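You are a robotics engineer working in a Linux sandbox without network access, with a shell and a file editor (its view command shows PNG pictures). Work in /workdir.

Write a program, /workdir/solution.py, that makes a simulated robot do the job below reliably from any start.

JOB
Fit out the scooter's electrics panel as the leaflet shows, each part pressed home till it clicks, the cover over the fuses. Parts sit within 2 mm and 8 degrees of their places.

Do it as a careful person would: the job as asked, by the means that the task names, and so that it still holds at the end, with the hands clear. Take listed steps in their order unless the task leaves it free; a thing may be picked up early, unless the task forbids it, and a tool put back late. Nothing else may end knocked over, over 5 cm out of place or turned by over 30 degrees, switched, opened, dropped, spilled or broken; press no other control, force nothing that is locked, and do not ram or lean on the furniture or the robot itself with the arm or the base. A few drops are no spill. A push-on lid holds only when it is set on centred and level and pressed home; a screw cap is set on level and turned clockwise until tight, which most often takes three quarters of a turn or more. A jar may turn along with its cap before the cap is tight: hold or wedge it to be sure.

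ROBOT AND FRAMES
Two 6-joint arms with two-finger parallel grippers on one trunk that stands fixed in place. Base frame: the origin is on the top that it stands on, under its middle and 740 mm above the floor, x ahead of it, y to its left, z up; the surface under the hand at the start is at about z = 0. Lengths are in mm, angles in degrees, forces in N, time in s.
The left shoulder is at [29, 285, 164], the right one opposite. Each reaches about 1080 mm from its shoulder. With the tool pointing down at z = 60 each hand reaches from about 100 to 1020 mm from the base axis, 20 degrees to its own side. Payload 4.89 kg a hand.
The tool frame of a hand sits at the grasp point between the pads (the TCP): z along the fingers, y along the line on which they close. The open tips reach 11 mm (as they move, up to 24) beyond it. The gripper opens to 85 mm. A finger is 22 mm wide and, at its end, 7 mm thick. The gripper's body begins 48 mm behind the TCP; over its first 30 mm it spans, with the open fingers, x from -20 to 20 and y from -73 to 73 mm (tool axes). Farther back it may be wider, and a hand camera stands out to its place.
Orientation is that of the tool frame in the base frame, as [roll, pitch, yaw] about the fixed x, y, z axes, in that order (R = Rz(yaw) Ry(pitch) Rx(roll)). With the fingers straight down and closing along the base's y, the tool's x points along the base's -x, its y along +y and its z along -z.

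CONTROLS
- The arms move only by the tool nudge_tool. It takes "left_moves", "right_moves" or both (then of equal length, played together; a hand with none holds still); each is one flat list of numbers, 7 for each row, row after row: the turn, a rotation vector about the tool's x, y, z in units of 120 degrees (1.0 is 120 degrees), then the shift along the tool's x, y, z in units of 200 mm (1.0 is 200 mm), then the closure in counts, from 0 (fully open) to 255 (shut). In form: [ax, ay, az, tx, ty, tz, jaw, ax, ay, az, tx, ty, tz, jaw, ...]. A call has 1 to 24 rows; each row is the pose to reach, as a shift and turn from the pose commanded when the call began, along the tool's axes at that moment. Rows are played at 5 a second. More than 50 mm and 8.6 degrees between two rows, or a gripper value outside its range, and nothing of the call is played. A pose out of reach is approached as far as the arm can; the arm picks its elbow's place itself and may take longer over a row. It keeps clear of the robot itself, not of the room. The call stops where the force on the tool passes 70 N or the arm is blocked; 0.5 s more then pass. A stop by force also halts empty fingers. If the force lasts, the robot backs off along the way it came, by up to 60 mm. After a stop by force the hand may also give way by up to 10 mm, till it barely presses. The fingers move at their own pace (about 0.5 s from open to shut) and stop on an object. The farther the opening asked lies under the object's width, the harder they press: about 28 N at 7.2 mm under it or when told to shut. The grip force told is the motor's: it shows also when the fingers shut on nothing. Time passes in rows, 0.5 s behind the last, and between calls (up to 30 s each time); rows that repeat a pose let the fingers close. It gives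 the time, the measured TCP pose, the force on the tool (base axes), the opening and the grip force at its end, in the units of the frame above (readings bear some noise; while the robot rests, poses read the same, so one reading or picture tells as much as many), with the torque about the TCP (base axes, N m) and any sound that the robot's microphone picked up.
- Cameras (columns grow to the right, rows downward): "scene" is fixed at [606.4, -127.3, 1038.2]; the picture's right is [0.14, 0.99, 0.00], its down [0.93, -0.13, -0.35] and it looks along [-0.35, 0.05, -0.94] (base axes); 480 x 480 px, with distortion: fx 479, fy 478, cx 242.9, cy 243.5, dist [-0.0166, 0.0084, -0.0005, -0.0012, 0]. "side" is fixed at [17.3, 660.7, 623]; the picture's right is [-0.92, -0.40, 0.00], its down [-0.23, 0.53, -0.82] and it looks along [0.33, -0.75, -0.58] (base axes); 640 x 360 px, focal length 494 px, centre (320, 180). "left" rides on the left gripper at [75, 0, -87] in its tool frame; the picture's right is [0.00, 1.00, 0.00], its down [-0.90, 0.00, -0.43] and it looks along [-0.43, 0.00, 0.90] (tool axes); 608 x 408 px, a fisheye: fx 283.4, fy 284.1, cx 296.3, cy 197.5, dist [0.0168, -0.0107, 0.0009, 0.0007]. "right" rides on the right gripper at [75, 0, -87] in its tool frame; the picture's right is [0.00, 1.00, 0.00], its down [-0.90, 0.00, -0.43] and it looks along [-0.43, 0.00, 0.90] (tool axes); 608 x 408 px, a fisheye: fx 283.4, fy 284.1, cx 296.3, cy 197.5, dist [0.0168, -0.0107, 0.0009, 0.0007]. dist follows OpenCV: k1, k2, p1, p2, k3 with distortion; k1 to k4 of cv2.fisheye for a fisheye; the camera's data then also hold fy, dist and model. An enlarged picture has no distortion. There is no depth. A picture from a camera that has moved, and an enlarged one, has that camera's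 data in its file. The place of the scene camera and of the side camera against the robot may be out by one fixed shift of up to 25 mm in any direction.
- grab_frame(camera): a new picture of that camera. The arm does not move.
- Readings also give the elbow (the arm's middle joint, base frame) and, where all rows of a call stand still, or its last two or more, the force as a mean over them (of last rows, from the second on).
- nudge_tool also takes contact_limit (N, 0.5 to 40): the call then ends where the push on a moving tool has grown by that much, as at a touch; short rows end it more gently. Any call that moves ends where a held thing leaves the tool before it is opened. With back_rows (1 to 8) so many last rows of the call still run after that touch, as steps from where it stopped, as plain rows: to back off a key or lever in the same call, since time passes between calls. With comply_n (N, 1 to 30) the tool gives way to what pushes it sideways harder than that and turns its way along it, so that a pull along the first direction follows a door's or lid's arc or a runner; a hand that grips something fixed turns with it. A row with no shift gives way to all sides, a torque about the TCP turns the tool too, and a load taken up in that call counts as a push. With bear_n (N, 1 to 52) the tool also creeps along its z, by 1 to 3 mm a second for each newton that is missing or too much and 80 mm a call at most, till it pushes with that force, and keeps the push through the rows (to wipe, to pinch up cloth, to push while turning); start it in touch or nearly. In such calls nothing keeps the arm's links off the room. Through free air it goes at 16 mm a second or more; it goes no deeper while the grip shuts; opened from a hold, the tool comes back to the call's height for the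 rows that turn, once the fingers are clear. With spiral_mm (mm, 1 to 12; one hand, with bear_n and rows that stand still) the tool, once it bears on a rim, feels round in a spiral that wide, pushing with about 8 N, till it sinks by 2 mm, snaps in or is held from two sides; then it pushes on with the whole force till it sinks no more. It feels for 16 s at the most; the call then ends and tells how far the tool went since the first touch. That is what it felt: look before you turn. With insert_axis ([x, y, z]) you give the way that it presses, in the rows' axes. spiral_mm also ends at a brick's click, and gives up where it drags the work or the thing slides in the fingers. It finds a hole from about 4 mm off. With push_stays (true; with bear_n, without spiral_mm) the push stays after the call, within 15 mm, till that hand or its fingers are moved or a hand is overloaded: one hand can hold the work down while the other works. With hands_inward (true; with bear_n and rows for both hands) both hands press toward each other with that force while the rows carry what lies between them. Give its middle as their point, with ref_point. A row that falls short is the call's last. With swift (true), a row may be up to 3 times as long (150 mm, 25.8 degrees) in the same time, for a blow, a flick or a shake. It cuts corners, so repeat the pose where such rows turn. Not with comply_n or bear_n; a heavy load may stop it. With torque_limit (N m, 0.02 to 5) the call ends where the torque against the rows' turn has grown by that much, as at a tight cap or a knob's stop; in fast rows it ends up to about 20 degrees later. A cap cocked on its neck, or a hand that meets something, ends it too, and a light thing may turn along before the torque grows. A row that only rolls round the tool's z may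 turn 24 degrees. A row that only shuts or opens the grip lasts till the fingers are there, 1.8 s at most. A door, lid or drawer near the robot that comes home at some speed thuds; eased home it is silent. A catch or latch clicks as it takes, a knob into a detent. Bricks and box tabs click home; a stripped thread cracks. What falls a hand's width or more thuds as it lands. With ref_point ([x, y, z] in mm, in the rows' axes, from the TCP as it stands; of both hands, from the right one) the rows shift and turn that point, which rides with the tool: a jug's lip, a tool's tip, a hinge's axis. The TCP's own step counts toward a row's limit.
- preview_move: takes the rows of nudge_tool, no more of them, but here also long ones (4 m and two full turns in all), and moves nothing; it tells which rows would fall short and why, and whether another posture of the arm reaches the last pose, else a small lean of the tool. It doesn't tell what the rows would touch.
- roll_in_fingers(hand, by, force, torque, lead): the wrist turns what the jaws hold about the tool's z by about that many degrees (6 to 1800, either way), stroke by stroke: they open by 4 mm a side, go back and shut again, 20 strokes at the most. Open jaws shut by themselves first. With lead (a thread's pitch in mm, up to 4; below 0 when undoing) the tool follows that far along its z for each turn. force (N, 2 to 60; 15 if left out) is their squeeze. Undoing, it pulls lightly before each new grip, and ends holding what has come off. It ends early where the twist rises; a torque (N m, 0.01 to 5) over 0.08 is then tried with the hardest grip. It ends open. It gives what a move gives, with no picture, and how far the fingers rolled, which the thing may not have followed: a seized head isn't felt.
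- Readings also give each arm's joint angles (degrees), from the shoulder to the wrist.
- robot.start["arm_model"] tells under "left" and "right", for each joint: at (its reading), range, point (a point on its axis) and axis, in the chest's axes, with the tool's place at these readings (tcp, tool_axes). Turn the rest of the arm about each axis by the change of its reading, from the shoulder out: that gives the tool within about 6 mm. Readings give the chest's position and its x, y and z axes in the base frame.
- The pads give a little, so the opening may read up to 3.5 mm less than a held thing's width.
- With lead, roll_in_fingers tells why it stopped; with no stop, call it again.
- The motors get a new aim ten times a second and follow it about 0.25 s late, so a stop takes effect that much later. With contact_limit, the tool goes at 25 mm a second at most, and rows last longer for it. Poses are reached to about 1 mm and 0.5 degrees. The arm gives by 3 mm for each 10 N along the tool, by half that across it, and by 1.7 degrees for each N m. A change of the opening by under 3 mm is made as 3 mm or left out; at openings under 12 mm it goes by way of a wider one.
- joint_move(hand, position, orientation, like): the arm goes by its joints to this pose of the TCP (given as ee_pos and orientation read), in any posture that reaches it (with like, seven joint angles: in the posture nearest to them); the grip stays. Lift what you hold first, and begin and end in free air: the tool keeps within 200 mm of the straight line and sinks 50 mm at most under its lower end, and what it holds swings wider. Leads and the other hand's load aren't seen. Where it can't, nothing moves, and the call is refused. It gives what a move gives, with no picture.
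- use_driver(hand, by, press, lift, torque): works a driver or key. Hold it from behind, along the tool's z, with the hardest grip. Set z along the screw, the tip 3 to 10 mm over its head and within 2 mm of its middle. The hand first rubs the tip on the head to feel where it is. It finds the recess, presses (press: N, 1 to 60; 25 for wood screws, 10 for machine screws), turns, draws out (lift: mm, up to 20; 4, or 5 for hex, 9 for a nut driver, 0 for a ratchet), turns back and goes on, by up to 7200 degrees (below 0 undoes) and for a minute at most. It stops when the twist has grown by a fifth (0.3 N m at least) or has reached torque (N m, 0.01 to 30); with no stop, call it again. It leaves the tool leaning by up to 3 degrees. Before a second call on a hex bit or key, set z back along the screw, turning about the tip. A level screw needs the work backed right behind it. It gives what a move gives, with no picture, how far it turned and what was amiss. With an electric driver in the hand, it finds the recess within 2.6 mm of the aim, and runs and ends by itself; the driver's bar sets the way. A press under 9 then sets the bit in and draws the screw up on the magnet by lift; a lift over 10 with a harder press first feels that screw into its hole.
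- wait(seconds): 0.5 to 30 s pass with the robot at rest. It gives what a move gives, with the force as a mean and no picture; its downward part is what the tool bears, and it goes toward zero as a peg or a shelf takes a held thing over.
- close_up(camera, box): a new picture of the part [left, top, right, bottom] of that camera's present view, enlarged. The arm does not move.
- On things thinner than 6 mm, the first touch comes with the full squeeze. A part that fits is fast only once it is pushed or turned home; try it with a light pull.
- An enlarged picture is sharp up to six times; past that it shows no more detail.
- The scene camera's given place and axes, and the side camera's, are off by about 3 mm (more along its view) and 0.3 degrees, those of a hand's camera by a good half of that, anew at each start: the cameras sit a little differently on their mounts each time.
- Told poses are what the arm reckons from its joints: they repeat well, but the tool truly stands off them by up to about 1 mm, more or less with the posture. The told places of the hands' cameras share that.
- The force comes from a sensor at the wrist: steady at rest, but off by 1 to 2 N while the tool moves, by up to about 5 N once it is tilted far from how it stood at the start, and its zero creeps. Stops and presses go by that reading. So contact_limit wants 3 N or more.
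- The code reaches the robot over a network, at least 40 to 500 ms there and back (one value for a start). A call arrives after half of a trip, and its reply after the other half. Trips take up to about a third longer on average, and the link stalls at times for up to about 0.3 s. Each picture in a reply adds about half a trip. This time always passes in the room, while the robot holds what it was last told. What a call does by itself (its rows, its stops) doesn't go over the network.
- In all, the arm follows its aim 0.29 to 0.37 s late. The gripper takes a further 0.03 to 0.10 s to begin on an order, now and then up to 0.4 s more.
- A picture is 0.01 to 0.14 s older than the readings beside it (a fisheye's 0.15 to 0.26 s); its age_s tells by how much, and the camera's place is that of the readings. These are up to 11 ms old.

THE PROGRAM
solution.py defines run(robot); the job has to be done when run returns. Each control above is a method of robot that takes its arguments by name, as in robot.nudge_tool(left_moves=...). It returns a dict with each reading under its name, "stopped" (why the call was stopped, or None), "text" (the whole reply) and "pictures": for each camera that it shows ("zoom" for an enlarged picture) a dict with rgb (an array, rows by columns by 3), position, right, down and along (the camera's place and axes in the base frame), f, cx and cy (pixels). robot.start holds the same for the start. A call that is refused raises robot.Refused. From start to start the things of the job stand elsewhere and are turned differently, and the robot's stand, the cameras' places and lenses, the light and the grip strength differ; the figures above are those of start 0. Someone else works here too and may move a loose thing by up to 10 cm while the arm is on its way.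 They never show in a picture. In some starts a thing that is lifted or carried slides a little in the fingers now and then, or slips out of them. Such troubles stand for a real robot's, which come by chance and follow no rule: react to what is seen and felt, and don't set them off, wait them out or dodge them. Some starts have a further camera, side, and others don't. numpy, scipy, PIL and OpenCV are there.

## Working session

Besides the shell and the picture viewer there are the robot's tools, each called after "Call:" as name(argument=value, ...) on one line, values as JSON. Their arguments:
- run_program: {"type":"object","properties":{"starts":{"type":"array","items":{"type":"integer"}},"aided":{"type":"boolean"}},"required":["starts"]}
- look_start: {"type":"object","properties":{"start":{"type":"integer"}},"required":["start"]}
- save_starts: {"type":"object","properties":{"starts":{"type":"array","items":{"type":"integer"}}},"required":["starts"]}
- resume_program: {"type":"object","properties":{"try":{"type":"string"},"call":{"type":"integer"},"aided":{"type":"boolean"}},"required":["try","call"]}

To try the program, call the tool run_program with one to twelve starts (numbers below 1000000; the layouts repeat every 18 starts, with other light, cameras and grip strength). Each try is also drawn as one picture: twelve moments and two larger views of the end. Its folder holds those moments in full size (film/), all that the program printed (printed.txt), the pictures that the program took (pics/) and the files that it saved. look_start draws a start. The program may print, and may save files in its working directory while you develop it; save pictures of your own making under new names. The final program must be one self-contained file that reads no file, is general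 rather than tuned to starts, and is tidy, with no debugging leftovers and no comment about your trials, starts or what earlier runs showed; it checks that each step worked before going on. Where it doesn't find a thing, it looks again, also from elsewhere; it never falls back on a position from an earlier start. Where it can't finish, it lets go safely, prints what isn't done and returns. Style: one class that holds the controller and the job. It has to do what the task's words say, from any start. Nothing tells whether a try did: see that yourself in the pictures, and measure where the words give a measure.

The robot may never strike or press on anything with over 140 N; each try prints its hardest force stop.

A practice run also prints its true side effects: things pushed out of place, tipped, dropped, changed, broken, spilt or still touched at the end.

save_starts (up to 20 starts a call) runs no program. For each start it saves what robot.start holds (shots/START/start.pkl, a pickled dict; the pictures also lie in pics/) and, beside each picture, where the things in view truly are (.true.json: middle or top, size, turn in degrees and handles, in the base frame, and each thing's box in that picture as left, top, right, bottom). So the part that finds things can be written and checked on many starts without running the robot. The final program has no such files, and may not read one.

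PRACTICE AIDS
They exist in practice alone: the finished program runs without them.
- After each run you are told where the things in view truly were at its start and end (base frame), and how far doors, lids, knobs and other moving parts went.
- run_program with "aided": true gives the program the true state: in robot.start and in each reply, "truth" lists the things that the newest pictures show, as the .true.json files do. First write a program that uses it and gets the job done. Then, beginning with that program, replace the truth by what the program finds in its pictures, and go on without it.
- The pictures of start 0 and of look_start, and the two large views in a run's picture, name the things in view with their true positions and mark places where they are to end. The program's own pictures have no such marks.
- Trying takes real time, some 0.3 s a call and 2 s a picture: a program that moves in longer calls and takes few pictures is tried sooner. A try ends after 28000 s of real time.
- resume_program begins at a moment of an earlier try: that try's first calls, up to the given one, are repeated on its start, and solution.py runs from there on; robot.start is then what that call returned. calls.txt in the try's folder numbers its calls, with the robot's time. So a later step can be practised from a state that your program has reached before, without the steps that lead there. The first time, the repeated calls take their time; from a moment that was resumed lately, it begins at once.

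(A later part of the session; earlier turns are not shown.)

```bash
cd /workdir; cat debug.py dev.py drops.py t22.py t23.py exp2.py ed.py build.sh lg.sh; cat fake.py
```

```text
# ================= development logging (not part of the final program)
import os, pickle, re, time, traceback
np.set_printoptions(precision=2, suppress=True, linewidth=200, legacy='1.25')
LOG = open('log.txt', 'w'); COUNT = [0, 0]; JOB = [None]
def log(*a): _print('[%d %.0f]' % (COUNT[1], JOB[0].now['t']), re.sub(r'array|\s+(?=[\s\]])|(?<=\[)\s+', '', ' '.join(map(str, a))) if a[0] != 'CRASH' else a[1], file=LOG, flush=True)
def tilt_of(T): return round(np.degrees(np.arccos(min(1, -T[2, 2]))))
def snap(v, items, tag):
    im = v.rgb[..., ::-1].copy()
    for solids, pose, bl in items:
        if pose is not None:
            for p in outline(v, solids, pose, bl).pixels: cv2.circle(im, tuple(np.round(p * 16).astype(int)), 14, (0, 255, 0), -1, cv2.LINE_AA, 4)
    cv2.imwrite('d%03d_%s.jpg' % (COUNT[1], tag.replace(' ', '_')), im)
def keep(s): pickle.dump({k: v for k, v in vars(s).items() if k not in ('robot', 'last', 'lenses', 'now')} | {'now': {k: v for k, v in s.now.items() if k != 'pictures'}}, open('s%03d.pkl' % COUNT[1], 'wb'))
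def wrap(name):
    def deco(f):
        old = getattr(PanelJob, name); setattr(PanelJob, name, lambda s, *a, **k: f(s, lambda *b, **c: old(s, *b, **c), *a, **k))
    return deco
@wrap('call')
def _(s, old, control, **k):
    JOB[0] = s; COUNT[1] += 1; r = old(control, **k)
    extra = [l for l in r['text'].split('\n') if not l.startswith(('left', 'right', 't:', 'chest'))]
    if control == 'preview_move' or r.get('stopped') or any('heard' in l for l in extra): log('  reply', r.get('stopped'), [l for l in extra if 'heard' in l or not r.get('stopped')])
    if getattr(s, 'verbose', 0) and control == 'nudge_tool':
        h = 'left' if 'left_moves' in k else 'right'; log('    ', np.array(r[h + '_ee_pos']), 'F', np.array(r[h + '_wrist_force']), 'op', r[h + '_opening'])
    return r
@wrap('view')
def _(s, old, hand, p):
    v = s.last = old(hand, p); v.tool = s.tool(hand); v.hand = hand; v.opening = s.opening(hand)
    pickle.dump(Record(**{**vars(v), 'rgb': cv2.imencode('.png', v.rgb)[1]}), open('v%03d.pkl' % COUNT[1], 'wb')); return v
@wrap('calibrate')
def _(s, old, hand): old(hand); log('mount', hand, s.mounts[hand])
@wrap('survey')
def _(s, old):
    old(); log('SURVEY panel', s.panel[:3, 3], round(bearing(s.panel[:3, 0]), 2), 'block', s.block[:2, 3], 'leaf', s.tall_things[0][0][:3, 3], 'edges', np.array(s.edges), 'missing', [n for n in PARTS if n not in s.loose])
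_recognise = recognise; SEEN = []
def recognise(view, chart, part, *a, **k):
    r = _recognise(view, chart, part, *a, **k); SEEN.append(([n for n, p in PARTS.items() if p is part][0], r)); return r
_fit = fit; FITS = [None]
def fit(*a, **k): FITS[0] = _fit(*a, **k); return FITS[0]
@wrap('identify')
def _(s, old, hand, names, point, radius, *a):
    SEEN.clear(); ok = old(hand, names, point, radius, *a); R = sorted(SEEN, key=lambda x: -x[1].score); n, r = R[0]
    log('identify', ok, point[:2].round(), round(radius), [(m, round(x.score, 2)) for m, x in R[:2]], r.pose is not None and (r.pose[:3, 3].round(1), r.pose[2, 2].round(1), round(r.share, 2)))
    snap(s.last, [(PARTS[n].solids, r.pose, ())], 'id ' + n); return ok
@wrap('advance')
def _(s, old, name): keep(s); old(name)
@wrap('inspect')
def _(s, old, name):
    P = s.loose[name].pose; old(name); log('inspected', name, np.array(apart(P, s.loose[name].pose)))
@wrap('find')
def _(s, old, name): log('FIND', name); old(name)
@wrap('route')
def _(s, old, hand, goal):
    t = time.process_time(); r = old(hand, goal); t = time.process_time() - t
    if t > 2: log('slow route %.1fs' % t, len(r))
    return r
@wrap('plan_pick')
def _(s, old, name):
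    t = time.process_time(); p = old(name)
    log('PLAN', name, p and (p.hand, 'direct' if p.direct else 'relay', 'tilt', tilt_of(p.tool), 'camera', 'top' if p.tool[2, 0] > 0 else 'low', 'w', float(p.grasp.width), 'slack', p.slack, round(p.total, 1)), '%.1fs' % (time.process_time() - t)); return p
@wrap('track')
def _(s, old, hand, name):
    P = s.loose[name].pose
    try: old(hand, name)
    except Setback:
        log('track FAILED'); snap(s.last, [(PARTS[name].solids, P, ())], 'gone ' + name); raise
    r = s.loose[name]; log('track', r.pose[:3, 3], 'moved', np.array(apart(P, r.pose)), 'score %.2f edges %.2f' % (r.score, r.edges), 'up', r.pose[2, :3]); snap(s.last, [(PARTS[name].solids, r.pose, ())], 'at ' + name)
@wrap('set_jaws')
def _(s, old, hand, o):
    old(hand, o)
    if o == 0: log('shut', s.opening(hand), s.now[hand + '_grip_force'], 'F', np.array(s.now[hand + '_wrist_force']))
@wrap('measure_hold')
def _(s, old, *a, **k):
    H = s.hold.pose; r = old(*a, **k); c = PARTS[s.hold.name].solids[0].centre
    log('hold', apply(s.hold.pose, c) - apply(H, c), rotation_vector(s.hold.pose @ inverse(H)), 'score %.2f share %.2f' % (r.score, r.share), 'tilt', tilt_of(s.tool(s.hold.hand)), 'camera', 'top' if s.tool(s.hold.hand)[2, 0] > 0 else 'low')
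    snap(s.last, [(PARTS[s.hold.name].solids, s.tool(s.hold.hand) @ s.hold.pose, ())], 'hold ' + s.hold.name); return r
@wrap('measure_panel')
def _(s, old):
    P = old(); log('panel off', P[:3, 3] - s.panel[:3, 3], round(bearing(P[:3, 0]), 2))
    snap(s.last, [(PARTS[s.hold.name].solids, s.tool(s.hold.hand) @ s.hold.pose, ()), (PANEL, P, ())], 'panel ' + s.hold.name)
    return P
@wrap('seen_in_seat')
def _(s, old, hand, name):
    r = old(hand, name); f = FITS[0]; log('SEAT', name, r, 'score %.2f share %.2f' % (f.score, f.share), 'off', (inverse(s.panel @ s.fitted[name]) @ f.pose)[:3, 3])
    snap(s.last, [(PARTS[name].solids, f.pose, ())], 'seat ' + name); return r
@wrap('press')
def _(s, old, hand, goal, *a, **k):
    log('press to', goal[:3, 3], 'F', np.array(s.now[hand + '_wrist_force'])); s.verbose = 1
    try: r = old(hand, goal, *a, **k)
    finally: s.verbose = 0
    log('PRESSED', s.hold and s.hold.name, r); return r
@wrap('drag')
def _(s, old, name):
    log('DRAG', name, s.loose[name].pose[:3, 3]); s.verbose = 1
    try: old(name)
    finally: s.verbose = 0
@wrap('lay_down')
def _(s, old, *a):
    n = s.hold.name; old(*a); log('laid', n, s.loose[n].pose[:3, 3] if n in s.loose else None)
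_print = print
def print(*a, **k):
    log('!!', *a); _print(*a, **k)
_run = run
def run(robot):
    try: _run(robot)
    except Exception: log('CRASH', traceback.format_exc()); _print('CRASH', traceback.format_exc()[-600:])
    log('END cpu %.0f' % time.process_time())
import pickle,glob,time,sys,json
open('/tmp/all.py','w').write(''.join(open(f).read() for f in sorted(glob.glob('/workdir/src/[a-h]_*.py')))); exec(compile(open('/tmp/all.py').read(),'/tmp/all.py','exec'))
from mont import mont
np.set_printoptions(precision=2,suppress=True,linewidth=170)
def shots(path): return pickle.load(open(path+'/shots.pkl','rb'))
def bgr(a): return np.ascontiguousarray(a[...,::-1])
def old_blinds(tool,opening):
    return placed(tool,finger_solids(opening)+[box((40,130,45),-93),box((75,75,60),-150)])
def prep(v):
    if not hasattr(v,'blinds'): v.blinds=hand_blinds(v.tool,v.opening)
    return v
def draw(v,solids,pose,blinds=(),im=None,col=(0,255,0),crop=None,size=300):
    im=bgr(v.rgb).copy() if im is None else im
    e=outline(v,solids,pose,blinds)
    if crop:
        c=project(v,apply(pose,solids[0].centre)); r=crop*scale_at(v,pose[:3,3]); k=size/2/r
        M=np.array([[k,0,size/2-k*c[0]],[0,k,size/2-k*c[1]]]); im=cv2.warpAffine(im,M,(size,size),flags=cv2.INTER_CUBIC); px=e.pixels*k+M[:,2]
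    else: px=e.pixels
    for p,w in zip(px,e.weights): cv2.circle(im,tuple(np.round(p*16).astype(int)),14,col if w>.9 else (255,255,0),-1,cv2.LINE_AA,4)
    return im
RUNS={int(p.split('start')[1]):p for p in glob.glob('/workdir/runs/00[67]_start*')}
def vw(run,n):
    v=pickle.load(open('/workdir/runs/%s/v%03d.pkl'%(run,n),'rb')); v.rgb=cv2.imdecode(v.rgb,1); return v
def gam(im,g=0.6): return np.uint8(255*(im/255.)**g)
def job(run,n):
    J=PanelJob.__new__(PanelJob); vars(J).update(pickle.load(open('/workdir/runs/%s/s%03d.pkl'%(run,n),'rb'))); return J
from dev import *
def drops():
    for f in sorted(glob.glob('runs/018*/drops.pkl')):
        for d in pickle.load(open(f,'rb')): yield Record(run=f.split('/')[1],**d)
def crop(v,p,r,size):
    c=project(v,np.array(p,float)); k=size/2/(r*scale_at(v,p)); M=np.array([[k,0,size/2-k*c[0]],[0,k,size/2-k*c[1]]])
    return cv2.warpAffine(bgr(v.rgb),M,(size,size),flags=cv2.INTER_AREA if k<1 else cv2.INTER_CUBIC)
from drops import *
k=int(sys.argv[1]); sel=[int(a) for a in sys.argv[2].split(',')]
for i,d in enumerate(drops()):
    if i%2!=k: continue
    J=job(d.run,d.state); part=PARTS[d.name]; c=np.array(d.truth['centre']); t0=time.process_time()
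    V=[vw(d.run,d.views[j]) for j in sel]; others=[t for t in J.flat_things(d.name) if np.linalg.norm(t[0][:2,3]-c[:2])<150+np.linalg.norm(t[1])]
    for v in V: v.blinds+=grown(others,-3)
    col=part.solids[0].colour; S=[stain(v,J.table_tones[v.hand],col,placed(J.panel,[l for l in LABELS if l.colour==col])) for v in V]
    r=pinpoint(V,S,part,c+np.random.default_rng(i).normal(0,6,3))
    lo,hi=bounds(part.solids,r.pose); mid=apply(r.pose,[0,0,9.75])
    print(i,d.name[:3],'score %.2f edges %.2f share %.2f'%(r.score,r.edges,r.share),'err',(mid-c).round(1),'tilt %.0f/%s'%(np.degrees(np.arccos(r.pose[2,2])),d.truth['tilt']),'low %.1f/%s'%(lo[2],d.truth['foot_top_z'][0]),'%.0fs'%(time.process_time()-t0),flush=True)
    pickle.dump(r,open('/tmp/pin%d.pkl'%i,'wb'))
    cv2.imwrite('/tmp/pin%02d.png'%i,np.hstack([draw(v,part.solids,r.pose,crop=22,size=130) for v in V]))
from drops import *
T=[]
for i,d in enumerate(drops()):
    J=job(d.run,d.state); v=vw(d.run,d.wide); c=np.array(d.truth['centre'])
    ch=chart_of(v,[],footprint(v.pose[:3,3],c),(220,220),1.0); ch.table=J.table_tones[v.hand]; ch.seen&=ch.steep
    x,y,(ahead,left,right)=ch.points[...,0],ch.points[...,1],np.subtract(J.edges,10)
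    ch.seen&=(x>20)&(x<ahead)&(y<left)&(-y<right)&~shadow(ch,J.tall_things,6)&~shadow(ch,[p for s,a in J.arms.items() for p in trunk_obstacles(a,arm_joints(a,v.tool if s==v.hand else PARK[s]))]+POST,5)
    out=[]; W=J.whereabouts()
    for n,p in PARTS.items():
        col=p.solids[0].colour
        if col not in HUES: continue
        m=colour_mask(ch,col)&~shadow(ch,placed(J.panel,[l for l in LABELS if l.colour==col]),2)
        if n in W and n!=d.name: m&=~shadow(ch,placed(W[n],hull_of(p)),4)
        B=blobs(ch,m,3,25)
        if n==d.name: out.insert(0,'own '+' '.join('%.0f(r%.0f)'%(np.linalg.norm(b[0]-footprint(ch.eye,c)),b[1]) for b in B))
        elif B and n in W: out.append(col+' '+' '.join('%s r%.0f'%(apply(inverse(J.panel),b[0])[:2].round(),b[1]) for b in B[:3]))
    print(i,d.name[:3],'; '.join(out))

# data collection: fuses dropped on the panel and the block, seen from several sides
def exp(s):
    s.survey()
    rng = np.random.default_rng(int(abs(s.panel[1, 3]) * 1000))
    names = list(PARTS); first = 6 + int(rng.integers(0, 3)); data = []
    for name in names[:first]: s.fit_part(name)
    for name in names[first:11]:
        for _ in range(8):
            if s.hold: break
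            try: s.advance(name)
            except Lost: break
            except Setback as e: print(name, e); s.recover()
        if not s.hold: continue
        u = rng.uniform()
        if u < 0.55: p = apply(s.panel, [-35 + rng.uniform(-20, 20), rng.uniform(-20, 100), 70])
        elif u < 0.8: p = apply(s.panel, [rng.uniform(-50, 55), rng.uniform(-100, 100), 90])
        else: p = apply(s.block, [rng.uniform(-10, 10), rng.uniform(-60, 60), 45])
        hand, room = s.hold.hand, s.room(travelling=True)
        T = min((shift(*p) @ turn('z', w) @ turn('y', t) @ DOWN @ shift(z=-22) for w in range(0, 360, 45) for t in (-30, 0, 30)),
                key=lambda T: s.crowding(hand, T, finger_sweep(30, 0), room) + apart(T, s.tool(hand))[1] / 100 + rng.uniform())
        try:
            s.travel(hand, T); s.let_go(13)
        except Setback as e:
            print(name, e); s.recover()
            if s.hold: s.let_go(13)
        try:
            v = s.viewpoint(p * [1, 1, 0], 290); s.go_and_look(*v); s.look(v[0]); wide = COUNT[1]
            tr = [t for t in s.now.get('truth', []) if t.get('name') == name]
            log('DROPPED', name, p, tr)
            if not tr: continue
            m = np.array(tr[0]['centre'], float); views = []
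            for w, t in ((0, 0), (0, 30), (90, 30), (180, 30), (270, 30)):
                v = s.viewpoint(m, 190, [apply(turn('z', w) @ turn('y', t), [0, 0, -1])])
                s.go_and_look(*v); s.zoom(v[0], m, 45); views.append(COUNT[1])
            keep(s); data.append(dict(name=name, truth=tr[0], wide=wide, views=views, state=COUNT[1]))
            pickle.dump(data, open('drops.pkl', 'wb'))
        except Setback as e: print(name, e); s.recover()
PanelJob.run = exp
def sub(f,a,b):
    s=open(f).read(); assert a in s,(f,a); open(f,'w').write(s.replace(a,b))
def cut(f,a,b,new):
    s=open(f).read(); i=s.index(a); j=s.index(b,i) if b else len(s); open(f,'w').write(s[:i]+new+s[j:])
A,B,C,D,E_,F,G,H=['/workdir/src/'+n+'.py' for n in 'a_geometry b_camera c_fit d_plan e_grasp f_job g_look h_work'.split()]
#!/bin/bash
cd /workdir; cat src/[a-h]_*.py > solution.py; [ "$1" = final ] || cat debug.py >> solution.py; python -m py_compile solution.py && wc -l solution.py
#!/bin/bash
# lg.sh run from to : log lines with call numbers in [from,to]
sed 's/np.float64//g; s/array//g' runs/$1/log.txt | awk -v a=${2:-0} -v b=${3:-99999} '{n=substr($1,2)+0} /^\[/ && n>=a && n<=b' | cut -c1-${W:-150}
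from dev import *
PO={**pickle.load(open('poses_0.pkl','rb')),**pickle.load(open('poses_9.pkl','rb'))}
def tilt(T): return np.degrees(np.arccos(min(1,-T[2,2])))
class Fake(PanelJob):
    """kinematics only; perception is the truth"""
    def __init__(s,k,seed=None):
        st=pickle.load(open('shots/%d/start.pkl'%k,'rb')); super().__init__(Record(start=st)); P=PO[k]; s.out=[]; s.rows=0
        s.panel=P['panel']; s.block=P['block']; s.tall_things=leaflet_obstacles(P['leaflet']); s.edges=[s.panel[0,3]+418,s.panel[1,3]+655,645-s.panel[1,3]]
        s.true={n:P[n] for n in PARTS}
        if seed is not None:
            rng=np.random.default_rng(seed)
            for n,part in PARTS.items():
                s.loose={m:Record(pose=p) for m,p in s.true.items()}; room=s.room(n)
                for _ in range(100):
                    S=[x for x in stances(part) if x.tallness<2.1]; c=s.true[n][:2,3]+rng.uniform(-70,70,2)
                    p=shift(*c)@turn('z',rng.uniform(0,360))@S[rng.integers(len(S))].pose
                    if c[0]>90 and min(box_gaps(p,hull_of(part),r)[1:].min() for r in room.values())>0: s.true[n]=p; break
        s.loose={n:Record(pose=p,score=1,sure=False) for n,p in s.true.items()}
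    def survey(s):
        for h in SIDE: s.travel(h,PARK[h]) if 0 else s.put(h,PARK[h])
    def put(s,h,T):
        j=arm_joints(s.arms[h],T,spare=0); assert j is not None
        s.now[h+'_ee_pos']=T[:3,3]; s.now[h+'_orientation']=Rotation.from_matrix(T[:3,:3]).as_euler('xyz',degrees=True); s.now[h+'_joint angles']=np.insert(j,2,0)
    def play(s,h,poses,**o):
        here=s.tool(h)
        for a,b in zip([here,*poses],poses): assert apart(a,b)[0]<50 and apart(a,b)[1]<8.6,apart(a,b)
        s.rows+=len(poses)+5; s.put(h,poses[-1]); s.now['stopped']=None
        s.now[h+'_opening']=s.jaws[h] if s.jaws[h] or not getattr(s,'w',0) else s.w
        return s.now
    def pick(s,n,plan):
        s.w=plan.grasp.width; s.out.append('%s%s%d%s'%(plan.hand[0],'' if plan.direct else '*',round(tilt(plan.tool)),'^v'[int(plan.tool[2,0]<-.01)])); super().pick(n,plan)
    def drag(s,n):
        p=s.plan_drag(n); s.out.append('DRAG' if p else 'NODRAG'); s.w=0; P=s.loose[n].pose; super().drag(n); s.loose[n]=Record(pose=shift(*p[2])@P,sure=False,score=1)
    def identify(s,h,names,point,r): s.loose[s.cur]=s.keep
    def inspect(s,n): s.cur=n; s.keep=s.loose[n]; super().inspect(n)
    def track(s,h,n): pass
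    def measure_hold(s): return Record(score=1)
    def measure_panel(s): return s.panel
    def press(s,h,g): s.put(h,g); s.out.append('>%d%s'%(round(tilt(g)),'^v'[int(g[2,0]<-.01)])); return True
    def seen_in_seat(s,h,n): return True
    def fit_part(s,n): s.out.append('|'+(n[:3] if n!='fuse cover' else 'cov')); super().fit_part(n)
if __name__=='__main__':
    _p=print; import builtins
    for a in sys.argv[1:]:
        k,*seed=map(int,a.split(':')); J=Fake(k,*seed); t0=time.time()
        builtins.print=lambda m: J.out.append('!'+m.split(': ')[-1][:24])
        J.run(); _p(a,'%.0fs sim%.0f'%(time.time()-t0,J.rows/5),' '.join(J.out).replace(' |','|').replace(' >','>'),flush=True)
```

```bash
cd /workdir; grep -h '!!' runs/01[5-8]*/log.txt | sed 's/^\[[0-9 ]*\] //' | sort | uniq -c | sort -rn; cat sl.py st.py holds.py t20.py t21.py; ls runs | tr '\n' ' '
```

```text
     60 !! yellow fuse: there is no place to lay it down
     60 !! voltage regulator: there is no place to lay it down
     60 !! red fuse: there is no place to lay it down
     60 !! orange fuse: there is no place to lay it down
     60 !! ignition unit: there is no place to lay it down
     60 !! green fuse: there is no place to lay it down
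     60 !! diode pack: there is no place to lay it down
     60 !! blue fuse: there is no place to lay it down
     58 !! flasher relay: there is no place to lay it down
      9 !! voltage regulator: it is not where it was
      6 !! green fuse: it has left the fingers
      5 !! lamp relay: the right arm did not get through
      5 !! lamp relay: the left arm did not get through
      5 !! diode pack: the left arm did not get through
      4 !! starter relay: it is not where it was
      4 !! red fuse: it is not to be seen
      4 !! red fuse: it has left the fingers
      4 !! orange fuse: it is not to be seen
      4 !! blue fuse: it has left the fingers
      4 !! Not done: the fuse cover is not fitted.
      3 !! orange fuse: it has left the fingers
      3 !! Not done: the red fuse is not fitted.
      3 !! Not done: the orange fuse is not fitted.
      2 !! yellow fuse: it is not to be seen
      2 !! yellow fuse: it has left the fingers
      2 !! red fuse it has left the fingers
      2 !! flasher relay: it is not where it was
      2 !! diode pack: the right arm did not get through
      2 !! diode pack: it is not where it was
      2 !! Not done: the yellow fuse is not fitted.
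      1 !! yellow fuse: the fingers did not shut on it
      1 !! yellow fuse it is not to be seen
      1 !! voltage regulator: the right arm did not get through
      1 !! voltage regulator: the left arm did not get through
      1 !! voltage regulator: it does not click home
      1 !! starter relay: it has shifted in the fingers
      1 !! orange fuse the right arm did not get through
      1 !! orange fuse the left arm did not get through
      1 !! orange fuse the fingers did not shut on it
      1 !! orange fuse it has left the fingers
      1 !! ignition unit: it is not where it was
      1 !! ignition unit: it has left the fingers
      1 !! green fuse: the left arm did not get through
      1 !! green fuse: the fingers did not shut on it
      1 !! green fuse: it is not to be seen
      1 !! flasher relay: it has shifted in the fingers
      1 !! flasher relay: it has left the fingers
      1 !! blue fuse the fingers did not shut on it
      1 !! blue fuse it is not where it was
      1 !! Not done: the voltage regulator is not fitted.
      1 !! Not done: the ignition unit is not fitted.
      1 !! Not done: the green fuse is not fitted.
      1 !! Not done: the flasher relay is not fitted.
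      1 !! Not done: the diode pack is not fitted.
      1 !! Not done: the blue fuse is not fitted.
import sys,re,numpy as np
for d in sys.argv[1:]:
    out=[];name=None;k=0
    for l in open(d+'/log.txt'):
        m=re.search(r"PLAN (\w+) \w+ \('(\w+)', '(\w+)', 'tilt', (\d+), 'camera', '(\w+)', 'w', ([\d.]+)",l)
        if m: name=m.groups()
        if ' shut ' in l: k=0; t0=int(l.split()[1][:-1]); g=l.split()[4]
        m=re.search(r'hold \[(.*?)\] \[(.*?)\] score (\S+)',l)
        if m:
            k+=1
            if k==2:
                a=np.array(m.group(1).split(),float); r=np.array(m.group(2).split(),float)
                s='%s%s%s'%(name[0][:3],name[3],name[2][0])
                if np.linalg.norm(a)>0.8 or np.linalg.norm(r)>2.5 or float(m.group(3))<0.6: s+='<%.1f %.0fdeg s%s>'%(np.linalg.norm(a),np.linalg.norm(r),m.group(3))
                out.append(s)
        if 'left the fingers' in l: out.append('%s%s%s!OUT(%ds)'%(name[0][:3],name[3],name[2][0],int(l.split()[1][:-1])-t0))
    print(d.split('/')[-1],g,' '.join(out))
import sys,re,glob
for d in sys.argv[1:]:
    out=[];tilt=None;n=0
    for l in open(d+'/log.txt'):
        m=re.search(r'hold .* tilt (\d+) camera (\w)',l)
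        if m: tilt=m.group(1)+m.group(2)
        m=re.search(r'PRESSED (\w\w\w).* (True|False)',l)
        if m:
            n+=1
            if m.group(2)=='True': out.append('%s%s%s'%(m.group(1),tilt,'' if n==1 else ':%d'%n)); n=0
        if '!!' in l:
            t='!'+l.split(': ')[-1].strip()[:22]+'!'+('(%d tries)'%n if n else ''); n=0
            if not out or out[-1]!=t: out.append(t)
    print(d.split('/')[-1],' '.join(out))
from dev import *
import re,os
def pairs():
    for d in sorted(glob.glob('runs/01[5689]_start*')+glob.glob('runs/02*_start*')):
        run=d[5:]; hs=[]; 
        for l in open(d+'/log.txt'):
            if ' shut ' in l: hs=[]
            m=re.match(r'\[(\d+) \d+\] hold ',l)
            if m:
                hs.append(int(m.group(1)))
                if len(hs)==2 and os.path.exists(d+'/s%03d.pkl'%hs[0]):
                    J=job(run,hs[0])
                    if J.hold: yield run,J.hold,hs[0],hs[1]
from holds import *
import collections
D=collections.defaultdict(list); k=int(sys.argv[1])
for i,(run,h,a,b) in enumerate(pairs()):
    if i%2!=k: continue
    part=PARTS[h.name]; out=[]
    for n in (a,b):
        v=vw(run,n); pose=v.tool@h.pose; m=middle_of(part,pose); across=v.tool[:3,1]
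        aside=unit(np.cross(across,m-v.pose[:3,3])); axes=pose_of(np.array([aside,across,np.cross(aside,across)]).T)
        sight=unit(m-v.pose[:3,3])
        R=[fit(v,part.solids,shift(*d*sight+s*aside)@pose,[2,1,3,0.3,1.5,0.3],axes) for d in (0,4,-4) for s in (0,-4,4)]
        f=max(R,key=lambda r:r.score); dm=middle_of(part,f.pose)-m
        out+= [dm@aside,dm@sight,f.score]
    D[h.name].append((run[:3]+run[9:],b,*out))
pickle.dump(D,open('/tmp/D%d.pkl'%k,'wb'))
from holds import *
import collections
D=collections.defaultdict(list)
for i,(run,h,a,b) in enumerate(pairs()):
    if not h.direct or i%3!=int(sys.argv[1]): continue
    J=job(run,a); h=J.hold; seat=J.seat_option(h.name,h.hand,h.pose,h.width,J.room())
    goal=shift(z=SEAT_HOVER)@J.panel@seat.pose@inverse(h.pose); t=time.process_time()
    R=[J.tool(h.hand)]+J.route(h.hand,goal); t=time.process_time()-t
    P=np.array([middle_of(PARTS[h.name],T@h.pose) for T in R]); L=np.linalg.norm(np.diff(P,axis=0),axis=1); Q=apply(inverse(J.panel),(P[1:]+P[:-1])/2)
    over=(np.abs(Q[:,:2])<[83,140]).all(axis=1)
    D[PARTS[h.name].kind].append((len(R),L.sum(),np.linalg.norm(P[0]-P[-1]),L[over].sum(),P[:,2].max(),t))
for k,v in D.items(): print(k,len(v),'rows,len,straight,over,top,cpu mean',np.mean(v,axis=0).round(1),'max',np.max(v,axis=0).round(1))
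002_start2 003_start2 004_start2 005_start2 006_start0 006_start1 006_start3 006_start4 006_start5 006_start6 007_start10 007_start11 007_start12 007_start13 007_start14 007_start15 007_start16 007_start17 007_start2 007_start7 007_start8 007_start9 008_start2 008_start20 008_start38 008_start56 009_start0 009_start1 009_start2 009_start4 010_start1 011_start2 012_start1 013_start2 014_start2 015_start100 015_start101 015_start102 015_start103 015_start104 015_start107 016_start111 016_start113 016_start115 016_start116 016_start117 016_start119 016_start122 016_start123 017_start116 017_start119 017_start122 017_start123 018_start126 018_start127 018_start128 018_start130 018_start132 018_start136 018_start138 018_start142 
```

```bash
cd /workdir; python st.py runs/01[568]* | cut -c1-600; echo; python sl.py runs/01[568]*; grep -n "ignition unit: it has left\|flasher relay: it has left" runs/01[5-8]*/log.txt
```

```text
015_start100 !it is not where it was! sta61t lam59t fla60t vol0l ign1l dio30l !it has left the finger! gre30l:3 yel45l:9 blu30l red30l:3 ora30l fus1t
015_start101 sta45l lam45l fla30l vol15t ign16t !the left arm did not g! !the right arm did not ! dio31l gre30l yel30l blu30l red30l ora30l fus1t
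015_start102 sta46l lam46l fla59t vol0l ign1l dio31l gre29l yel45l blu30l red30l ora45l fus0l
015_start103 sta46l lam46l !it has shifted in the !(9 tries) !it is not where it was! fla46l vol14l ign2l dio62l:2 gre30l !it has left the finger! yel44t blu31l:3 !it has left the finger! red30l ora21l fus1t
015_start104 sta59t !the left arm did not g! !the right arm did not ! !the left arm did not g! !the right arm did not ! lam46l !there is no place to l! !the flasher relay is n! !the voltage regulator ! !the ignition unit is n! !the diode pack is not ! !the green fuse is not ! !the yellow fuse is not! !the blue fuse is not f! !the red fuse is not fi! !the orange fuse is not! !the fuse cover is not !
015_start107 sta46l lam59t fla60t vol30l ign1l dio30l gre29l yel30l !it has left the finger! blu30l red45l ora30l fus30l
016_start111 sta46l lam46l:2 !it has left the finger! !it is not where it was! fla47l:4 vol0l ign0l dio60l !the fingers did not sh! gre45l yel30l !it has left the finger! blu45t !it has left the finger!(1 tries) !it is not to be seen! !it has left the finger! !it is not to be seen! !the red fuse is not fi! !the orange fuse is not! !the fuse cover is not !
016_start113 sta46l lam46l fla46l vol0l ign0l dio31l gre30l yel29l !it has left the finger! blu30l red30l ora45l fus0l
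016_start115 sta46l lam59t fla46l vol0l !it is not where it was! ign0t dio29l:2 gre30l !it has left the finger! !it is not to be seen! !it has left the finger! blu30l red30l ora30l !it is not to be seen! !the yellow fuse is not! !the fuse cover is not !
016_start116 sta46l lam44l fla46l vol0t ign0l dio59t gre29l yel30l blu29l !it has left the finger! red30l !it has left the finger! ora45l fus0l
016_start117 !it is not where it was! sta46l lam46l fla31l vol1t ign1l dio31l gre30l yel30l blu29l red30l ora30l fus1l
016_start119 sta45l lam46l fla44l:4 vol15t ign15t dio30l !it has left the finger! !the left arm did not g! gre30l yel30l blu29l !it has left the finger! !it is not to be seen! !it has left the finger! !it is not to be seen! !the red fuse is not fi! !the orange fuse is not! !the fuse cover is not !
016_start122 sta60t lam45t fla44l:4 vol0t ign30l !it is not where it was! dio58t gre30l yel30l blu30l red30l ora45t fus0l
016_start123 sta32l lam46l fla45t vol1l ign1l dio61l gre30l yel30l blu30l red30l ora29l fus0t
018_start126 !it has shifted in the !(5 tries) sta1t lam60t fla59t vol0l ign1l !it is not where it was! dio31l gre45l yel29l ![385 640] !! red fuse !
018_start127 sta45l lam45l fla60t !it does not click home!(13 tries) vol0l ign1l dio60l gre45l
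018_start128 !it is not where it was! sta58t lam46l fla31l vol2l:2 ign1l dio60l !it has left the finger! !it is not to be seen! yel29l
018_start130 sta62l lam46l fla46l vol0l !it has left the finger! ign1l dio31l gre30l !the fingers did not sh! yel30l ![415 833] !! orange fu!
018_start132 sta47l:2 lam46l fla46l !the right arm did not !(7 tries) !it is not where it was! !the left arm did not g!(6 tries) ign2l dio60l gre30l ![574 1181] !! red fuse!
018_start136 sta57t lam58t fla59t vol0l ign0l !the left arm did not g! dio61l:2 ![286 513] !! blue fuse!
018_start138 sta45t lam47l fla59t !it is not where it was! vol0l ign1l dio31l gre30l yel30l ![298 589] !! blue fuse!
018_start142 !it is not where it was! sta61l lam46l fla46l:2 vol0l ign13t dio30l gre29l yel30l

015_start100 38.6 sta30d<1.0 9deg s0.59> lam30d<1.0 0deg s0.82> fla30d vol0d ign0d dio30r<0.8 0deg s0.87> dio60d<1.4 1deg s0.82> gre45d!OUT(6s) gre0r gre60d yel45d blu0r blu60d blu60d red0r red60d ora30r ora60d fus0d
015_start101 31.6 sta45d<1.2 0deg s0.78> lam15r<0.9 0deg s0.89> lam45d fla15r<1.0 1deg s0.77> fla16r fla16r fla60d<1.2 1deg s0.74> vol15d ign15d dio30r<1.2 1deg s0.75> dio60d gre60d yel0r yel60d blu60d red0r<0.9 0deg s0.87> red60d ora15r ora60d<1.0 0deg s0.93> fus0d
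015_start102 36.6 sta45d<0.8 0deg s0.79> lam45d fla30d vol0d ign0d dio60d<1.1 1deg s0.71> gre45d gre60d yel45d<1.3 0deg s0.89> blu0r blu60d<0.8 0deg s0.52> red0r red60d ora45d fus0d
015_start103 35.6 sta45d<0.9 1deg s0.83> lam15r<0.8 0deg s0.81> lam45d<1.2 0deg s0.83> fla30d<1.3 1deg s0.65> fla45d<1.5 0deg s0.77> vol15d ign0d dio30d gre60d yel30r yel60d!OUT(5s) yel45d blu60d red0r red60d!OUT(5s) red60d ora15r ora60d fus0d
015_start104 29.9 sta30d lam15r lam45d
015_start107 31.1 sta45d lam30d<0.8 1deg s0.77> fla30d vol30d ign0d dio60d gre60d yel0r yel60d blu0r!OUT(8s) blu60d red45d ora60d fus30d<1.7 0deg s0.75>
016_start111 34.1 sta15r sta45d lam15r lam45d fla30r!OUT(7s) fla45d<0.9 1deg s0.78> vol0d ign0d<0.8 1deg s0.80> dio30r dio30d gre0r gre45d yel60d<1.0 0deg s0.90> blu15r!OUT(13s) blu45d<0.0 0deg s0.37> red0r red60d<0.8 11deg s0.77> red60d!OUT(25s) ora15r ora60d!OUT(7s)
016_start113 36.0 sta0r<0.9 1deg s0.57> sta45d<0.9 0deg s0.80> lam30r lam45d<0.8 0deg s0.86> fla45d<1.1 0deg s0.88> vol0d ign0d dio0r<0.8 1deg s0.74> dio60d<1.1 0deg s0.87> gre0r gre60d<0.9 0deg s0.92> yel45r yel60d blu0r blu60d!OUT(6s) blu0r blu60d<1.2 0deg s0.64> red15r red60d<1.2 11deg s0.72> ora45d fus0d<0.9 0deg s0.67>
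016_start115 32.0 sta45d lam30d fla0r fla45d vol0d ign0d dio30r dio60d gre60d yel60d!OUT(6s) blu60d blu60d!OUT(7s) blu0r blu60d red0r red60d ora0r ora60d
016_start116 27.6 sta15r sta45d<0.8 0deg s0.83> lam45d<1.3 0deg s0.79> fla15r<1.2 0deg s0.81> fla45d<1.0 1deg s0.77> vol0d ign0d dio30d<1.5 0deg s0.79> gre45r gre45r gre60d yel0r yel60d blu0r blu60d red0r!OUT(7s) red60d red0r<0.9 0deg s0.89> red60d ora0r!OUT(8s) ora45d fus0d
016_start117 32.9 sta0r sta45d lam15r lam45d<0.8 1deg s0.88> fla60r fla59d<1.8 0deg s0.68> vol0d ign0d dio0r dio60d gre15r gre60d yel60d blu60d red60d ora0r ora60d fus0d
016_start119 34.9 sta45d lam15r lam45d<1.6 0deg s0.87> fla15r fla47d<1.1 0deg s0.73> vol15d ign15d dio30r<0.9 0deg s0.75> dio60d gre60d!OUT(8s) gre0r<0.3 0deg s0.48> gre60d yel0r yel60d blu60d red0r red60d!OUT(8s) ora15r ora60d!OUT(9s)
016_start122 29.8 sta30d lam30r lam45d fla0r<0.8 0deg s0.73> fla45d<0.6 1deg s0.58> vol0d ign30d dio30d<1.1 1deg s0.90> gre60d yel60d<1.3 0deg s0.92> blu0r blu60d red0r red60d ora45d fus0d
016_start123 35.9 sta60d<1.5 0deg s0.82> lam45d<1.1 0deg s0.85> fla44d<0.9 0deg s0.76> vol0d ign0d dio30d gre0r gre60d yel0r<0.0 0deg s0.35> yel60d blu0r blu60d red0r red60d ora45r ora60d fus0d<1.1 1deg s0.77>
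018_start126 35.1 sta30d<1.0 2deg s0.59> sta0d lam30d fla30d<1.0 0deg s0.78> vol0d<1.0 0deg s0.79> ign0d<1.6 1deg s0.65> dio60d<0.8 0deg s0.77> gre45d yel30r yel60d red60d!OUT(4s)
018_start127 42.4 sta45d<1.2 0deg s0.81> lam0r lam45d fla30d vol0d vol0d<0.9 0deg s0.86> ign0d dio30d gre45d
018_start128 36.7 sta30d<3.0 1deg s0.86> lam45d<1.1 0deg s0.83> fla60d vol0d<3.7 3deg s0.60> ign0d dio30d gre15r gre15r!OUT(16s) gre0r!OUT(11s) gre60d!OUT(5s) gre30d gre30d!OUT(20s) yel0r yel60d<0.9 0deg s0.92>
018_start130 34.6 sta30d<0.9 0deg s0.89> lam45d<1.1 0deg s0.85> fla45d vol0d ign0d!OUT(4s) ign0d dio0r dio60d<1.4 0deg s0.83> gre45r gre60d yel0r yel0r yel60d ora15r!OUT(4s)
018_start132 31.4 sta45d lam45d fla0r fla45d<1.5 1deg s0.75> vol0d vol30d<1.1 0deg s0.58> ign0d dio30d gre30r gre60d red0r!OUT(5s)
018_start136 40.4 sta30d lam30d fla30d vol0d ign0d dio30r<0.8 0deg s0.87> dio30d
018_start138 32.7 sta45d<1.1 0deg s0.88> lam45d<1.2 0deg s0.94> fla30d vol0d ign0d dio60d<0.9 1deg s0.74> gre45d gre60d yel0r yel60d
018_start142 44.9 sta30d lam45d fla45d<0.6 3deg s0.76> vol0d ign15d dio0r<1.1 0deg s0.62> dio60d<1.9 1deg s0.71> gre0r gre60d yel60d
runs/016_start111/log.txt:79:[144 253] !! flasher relay: it has left the fingers
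runs/018_start130/log.txt:91:[154 281] !! ignition unit: it has left the fingers
```

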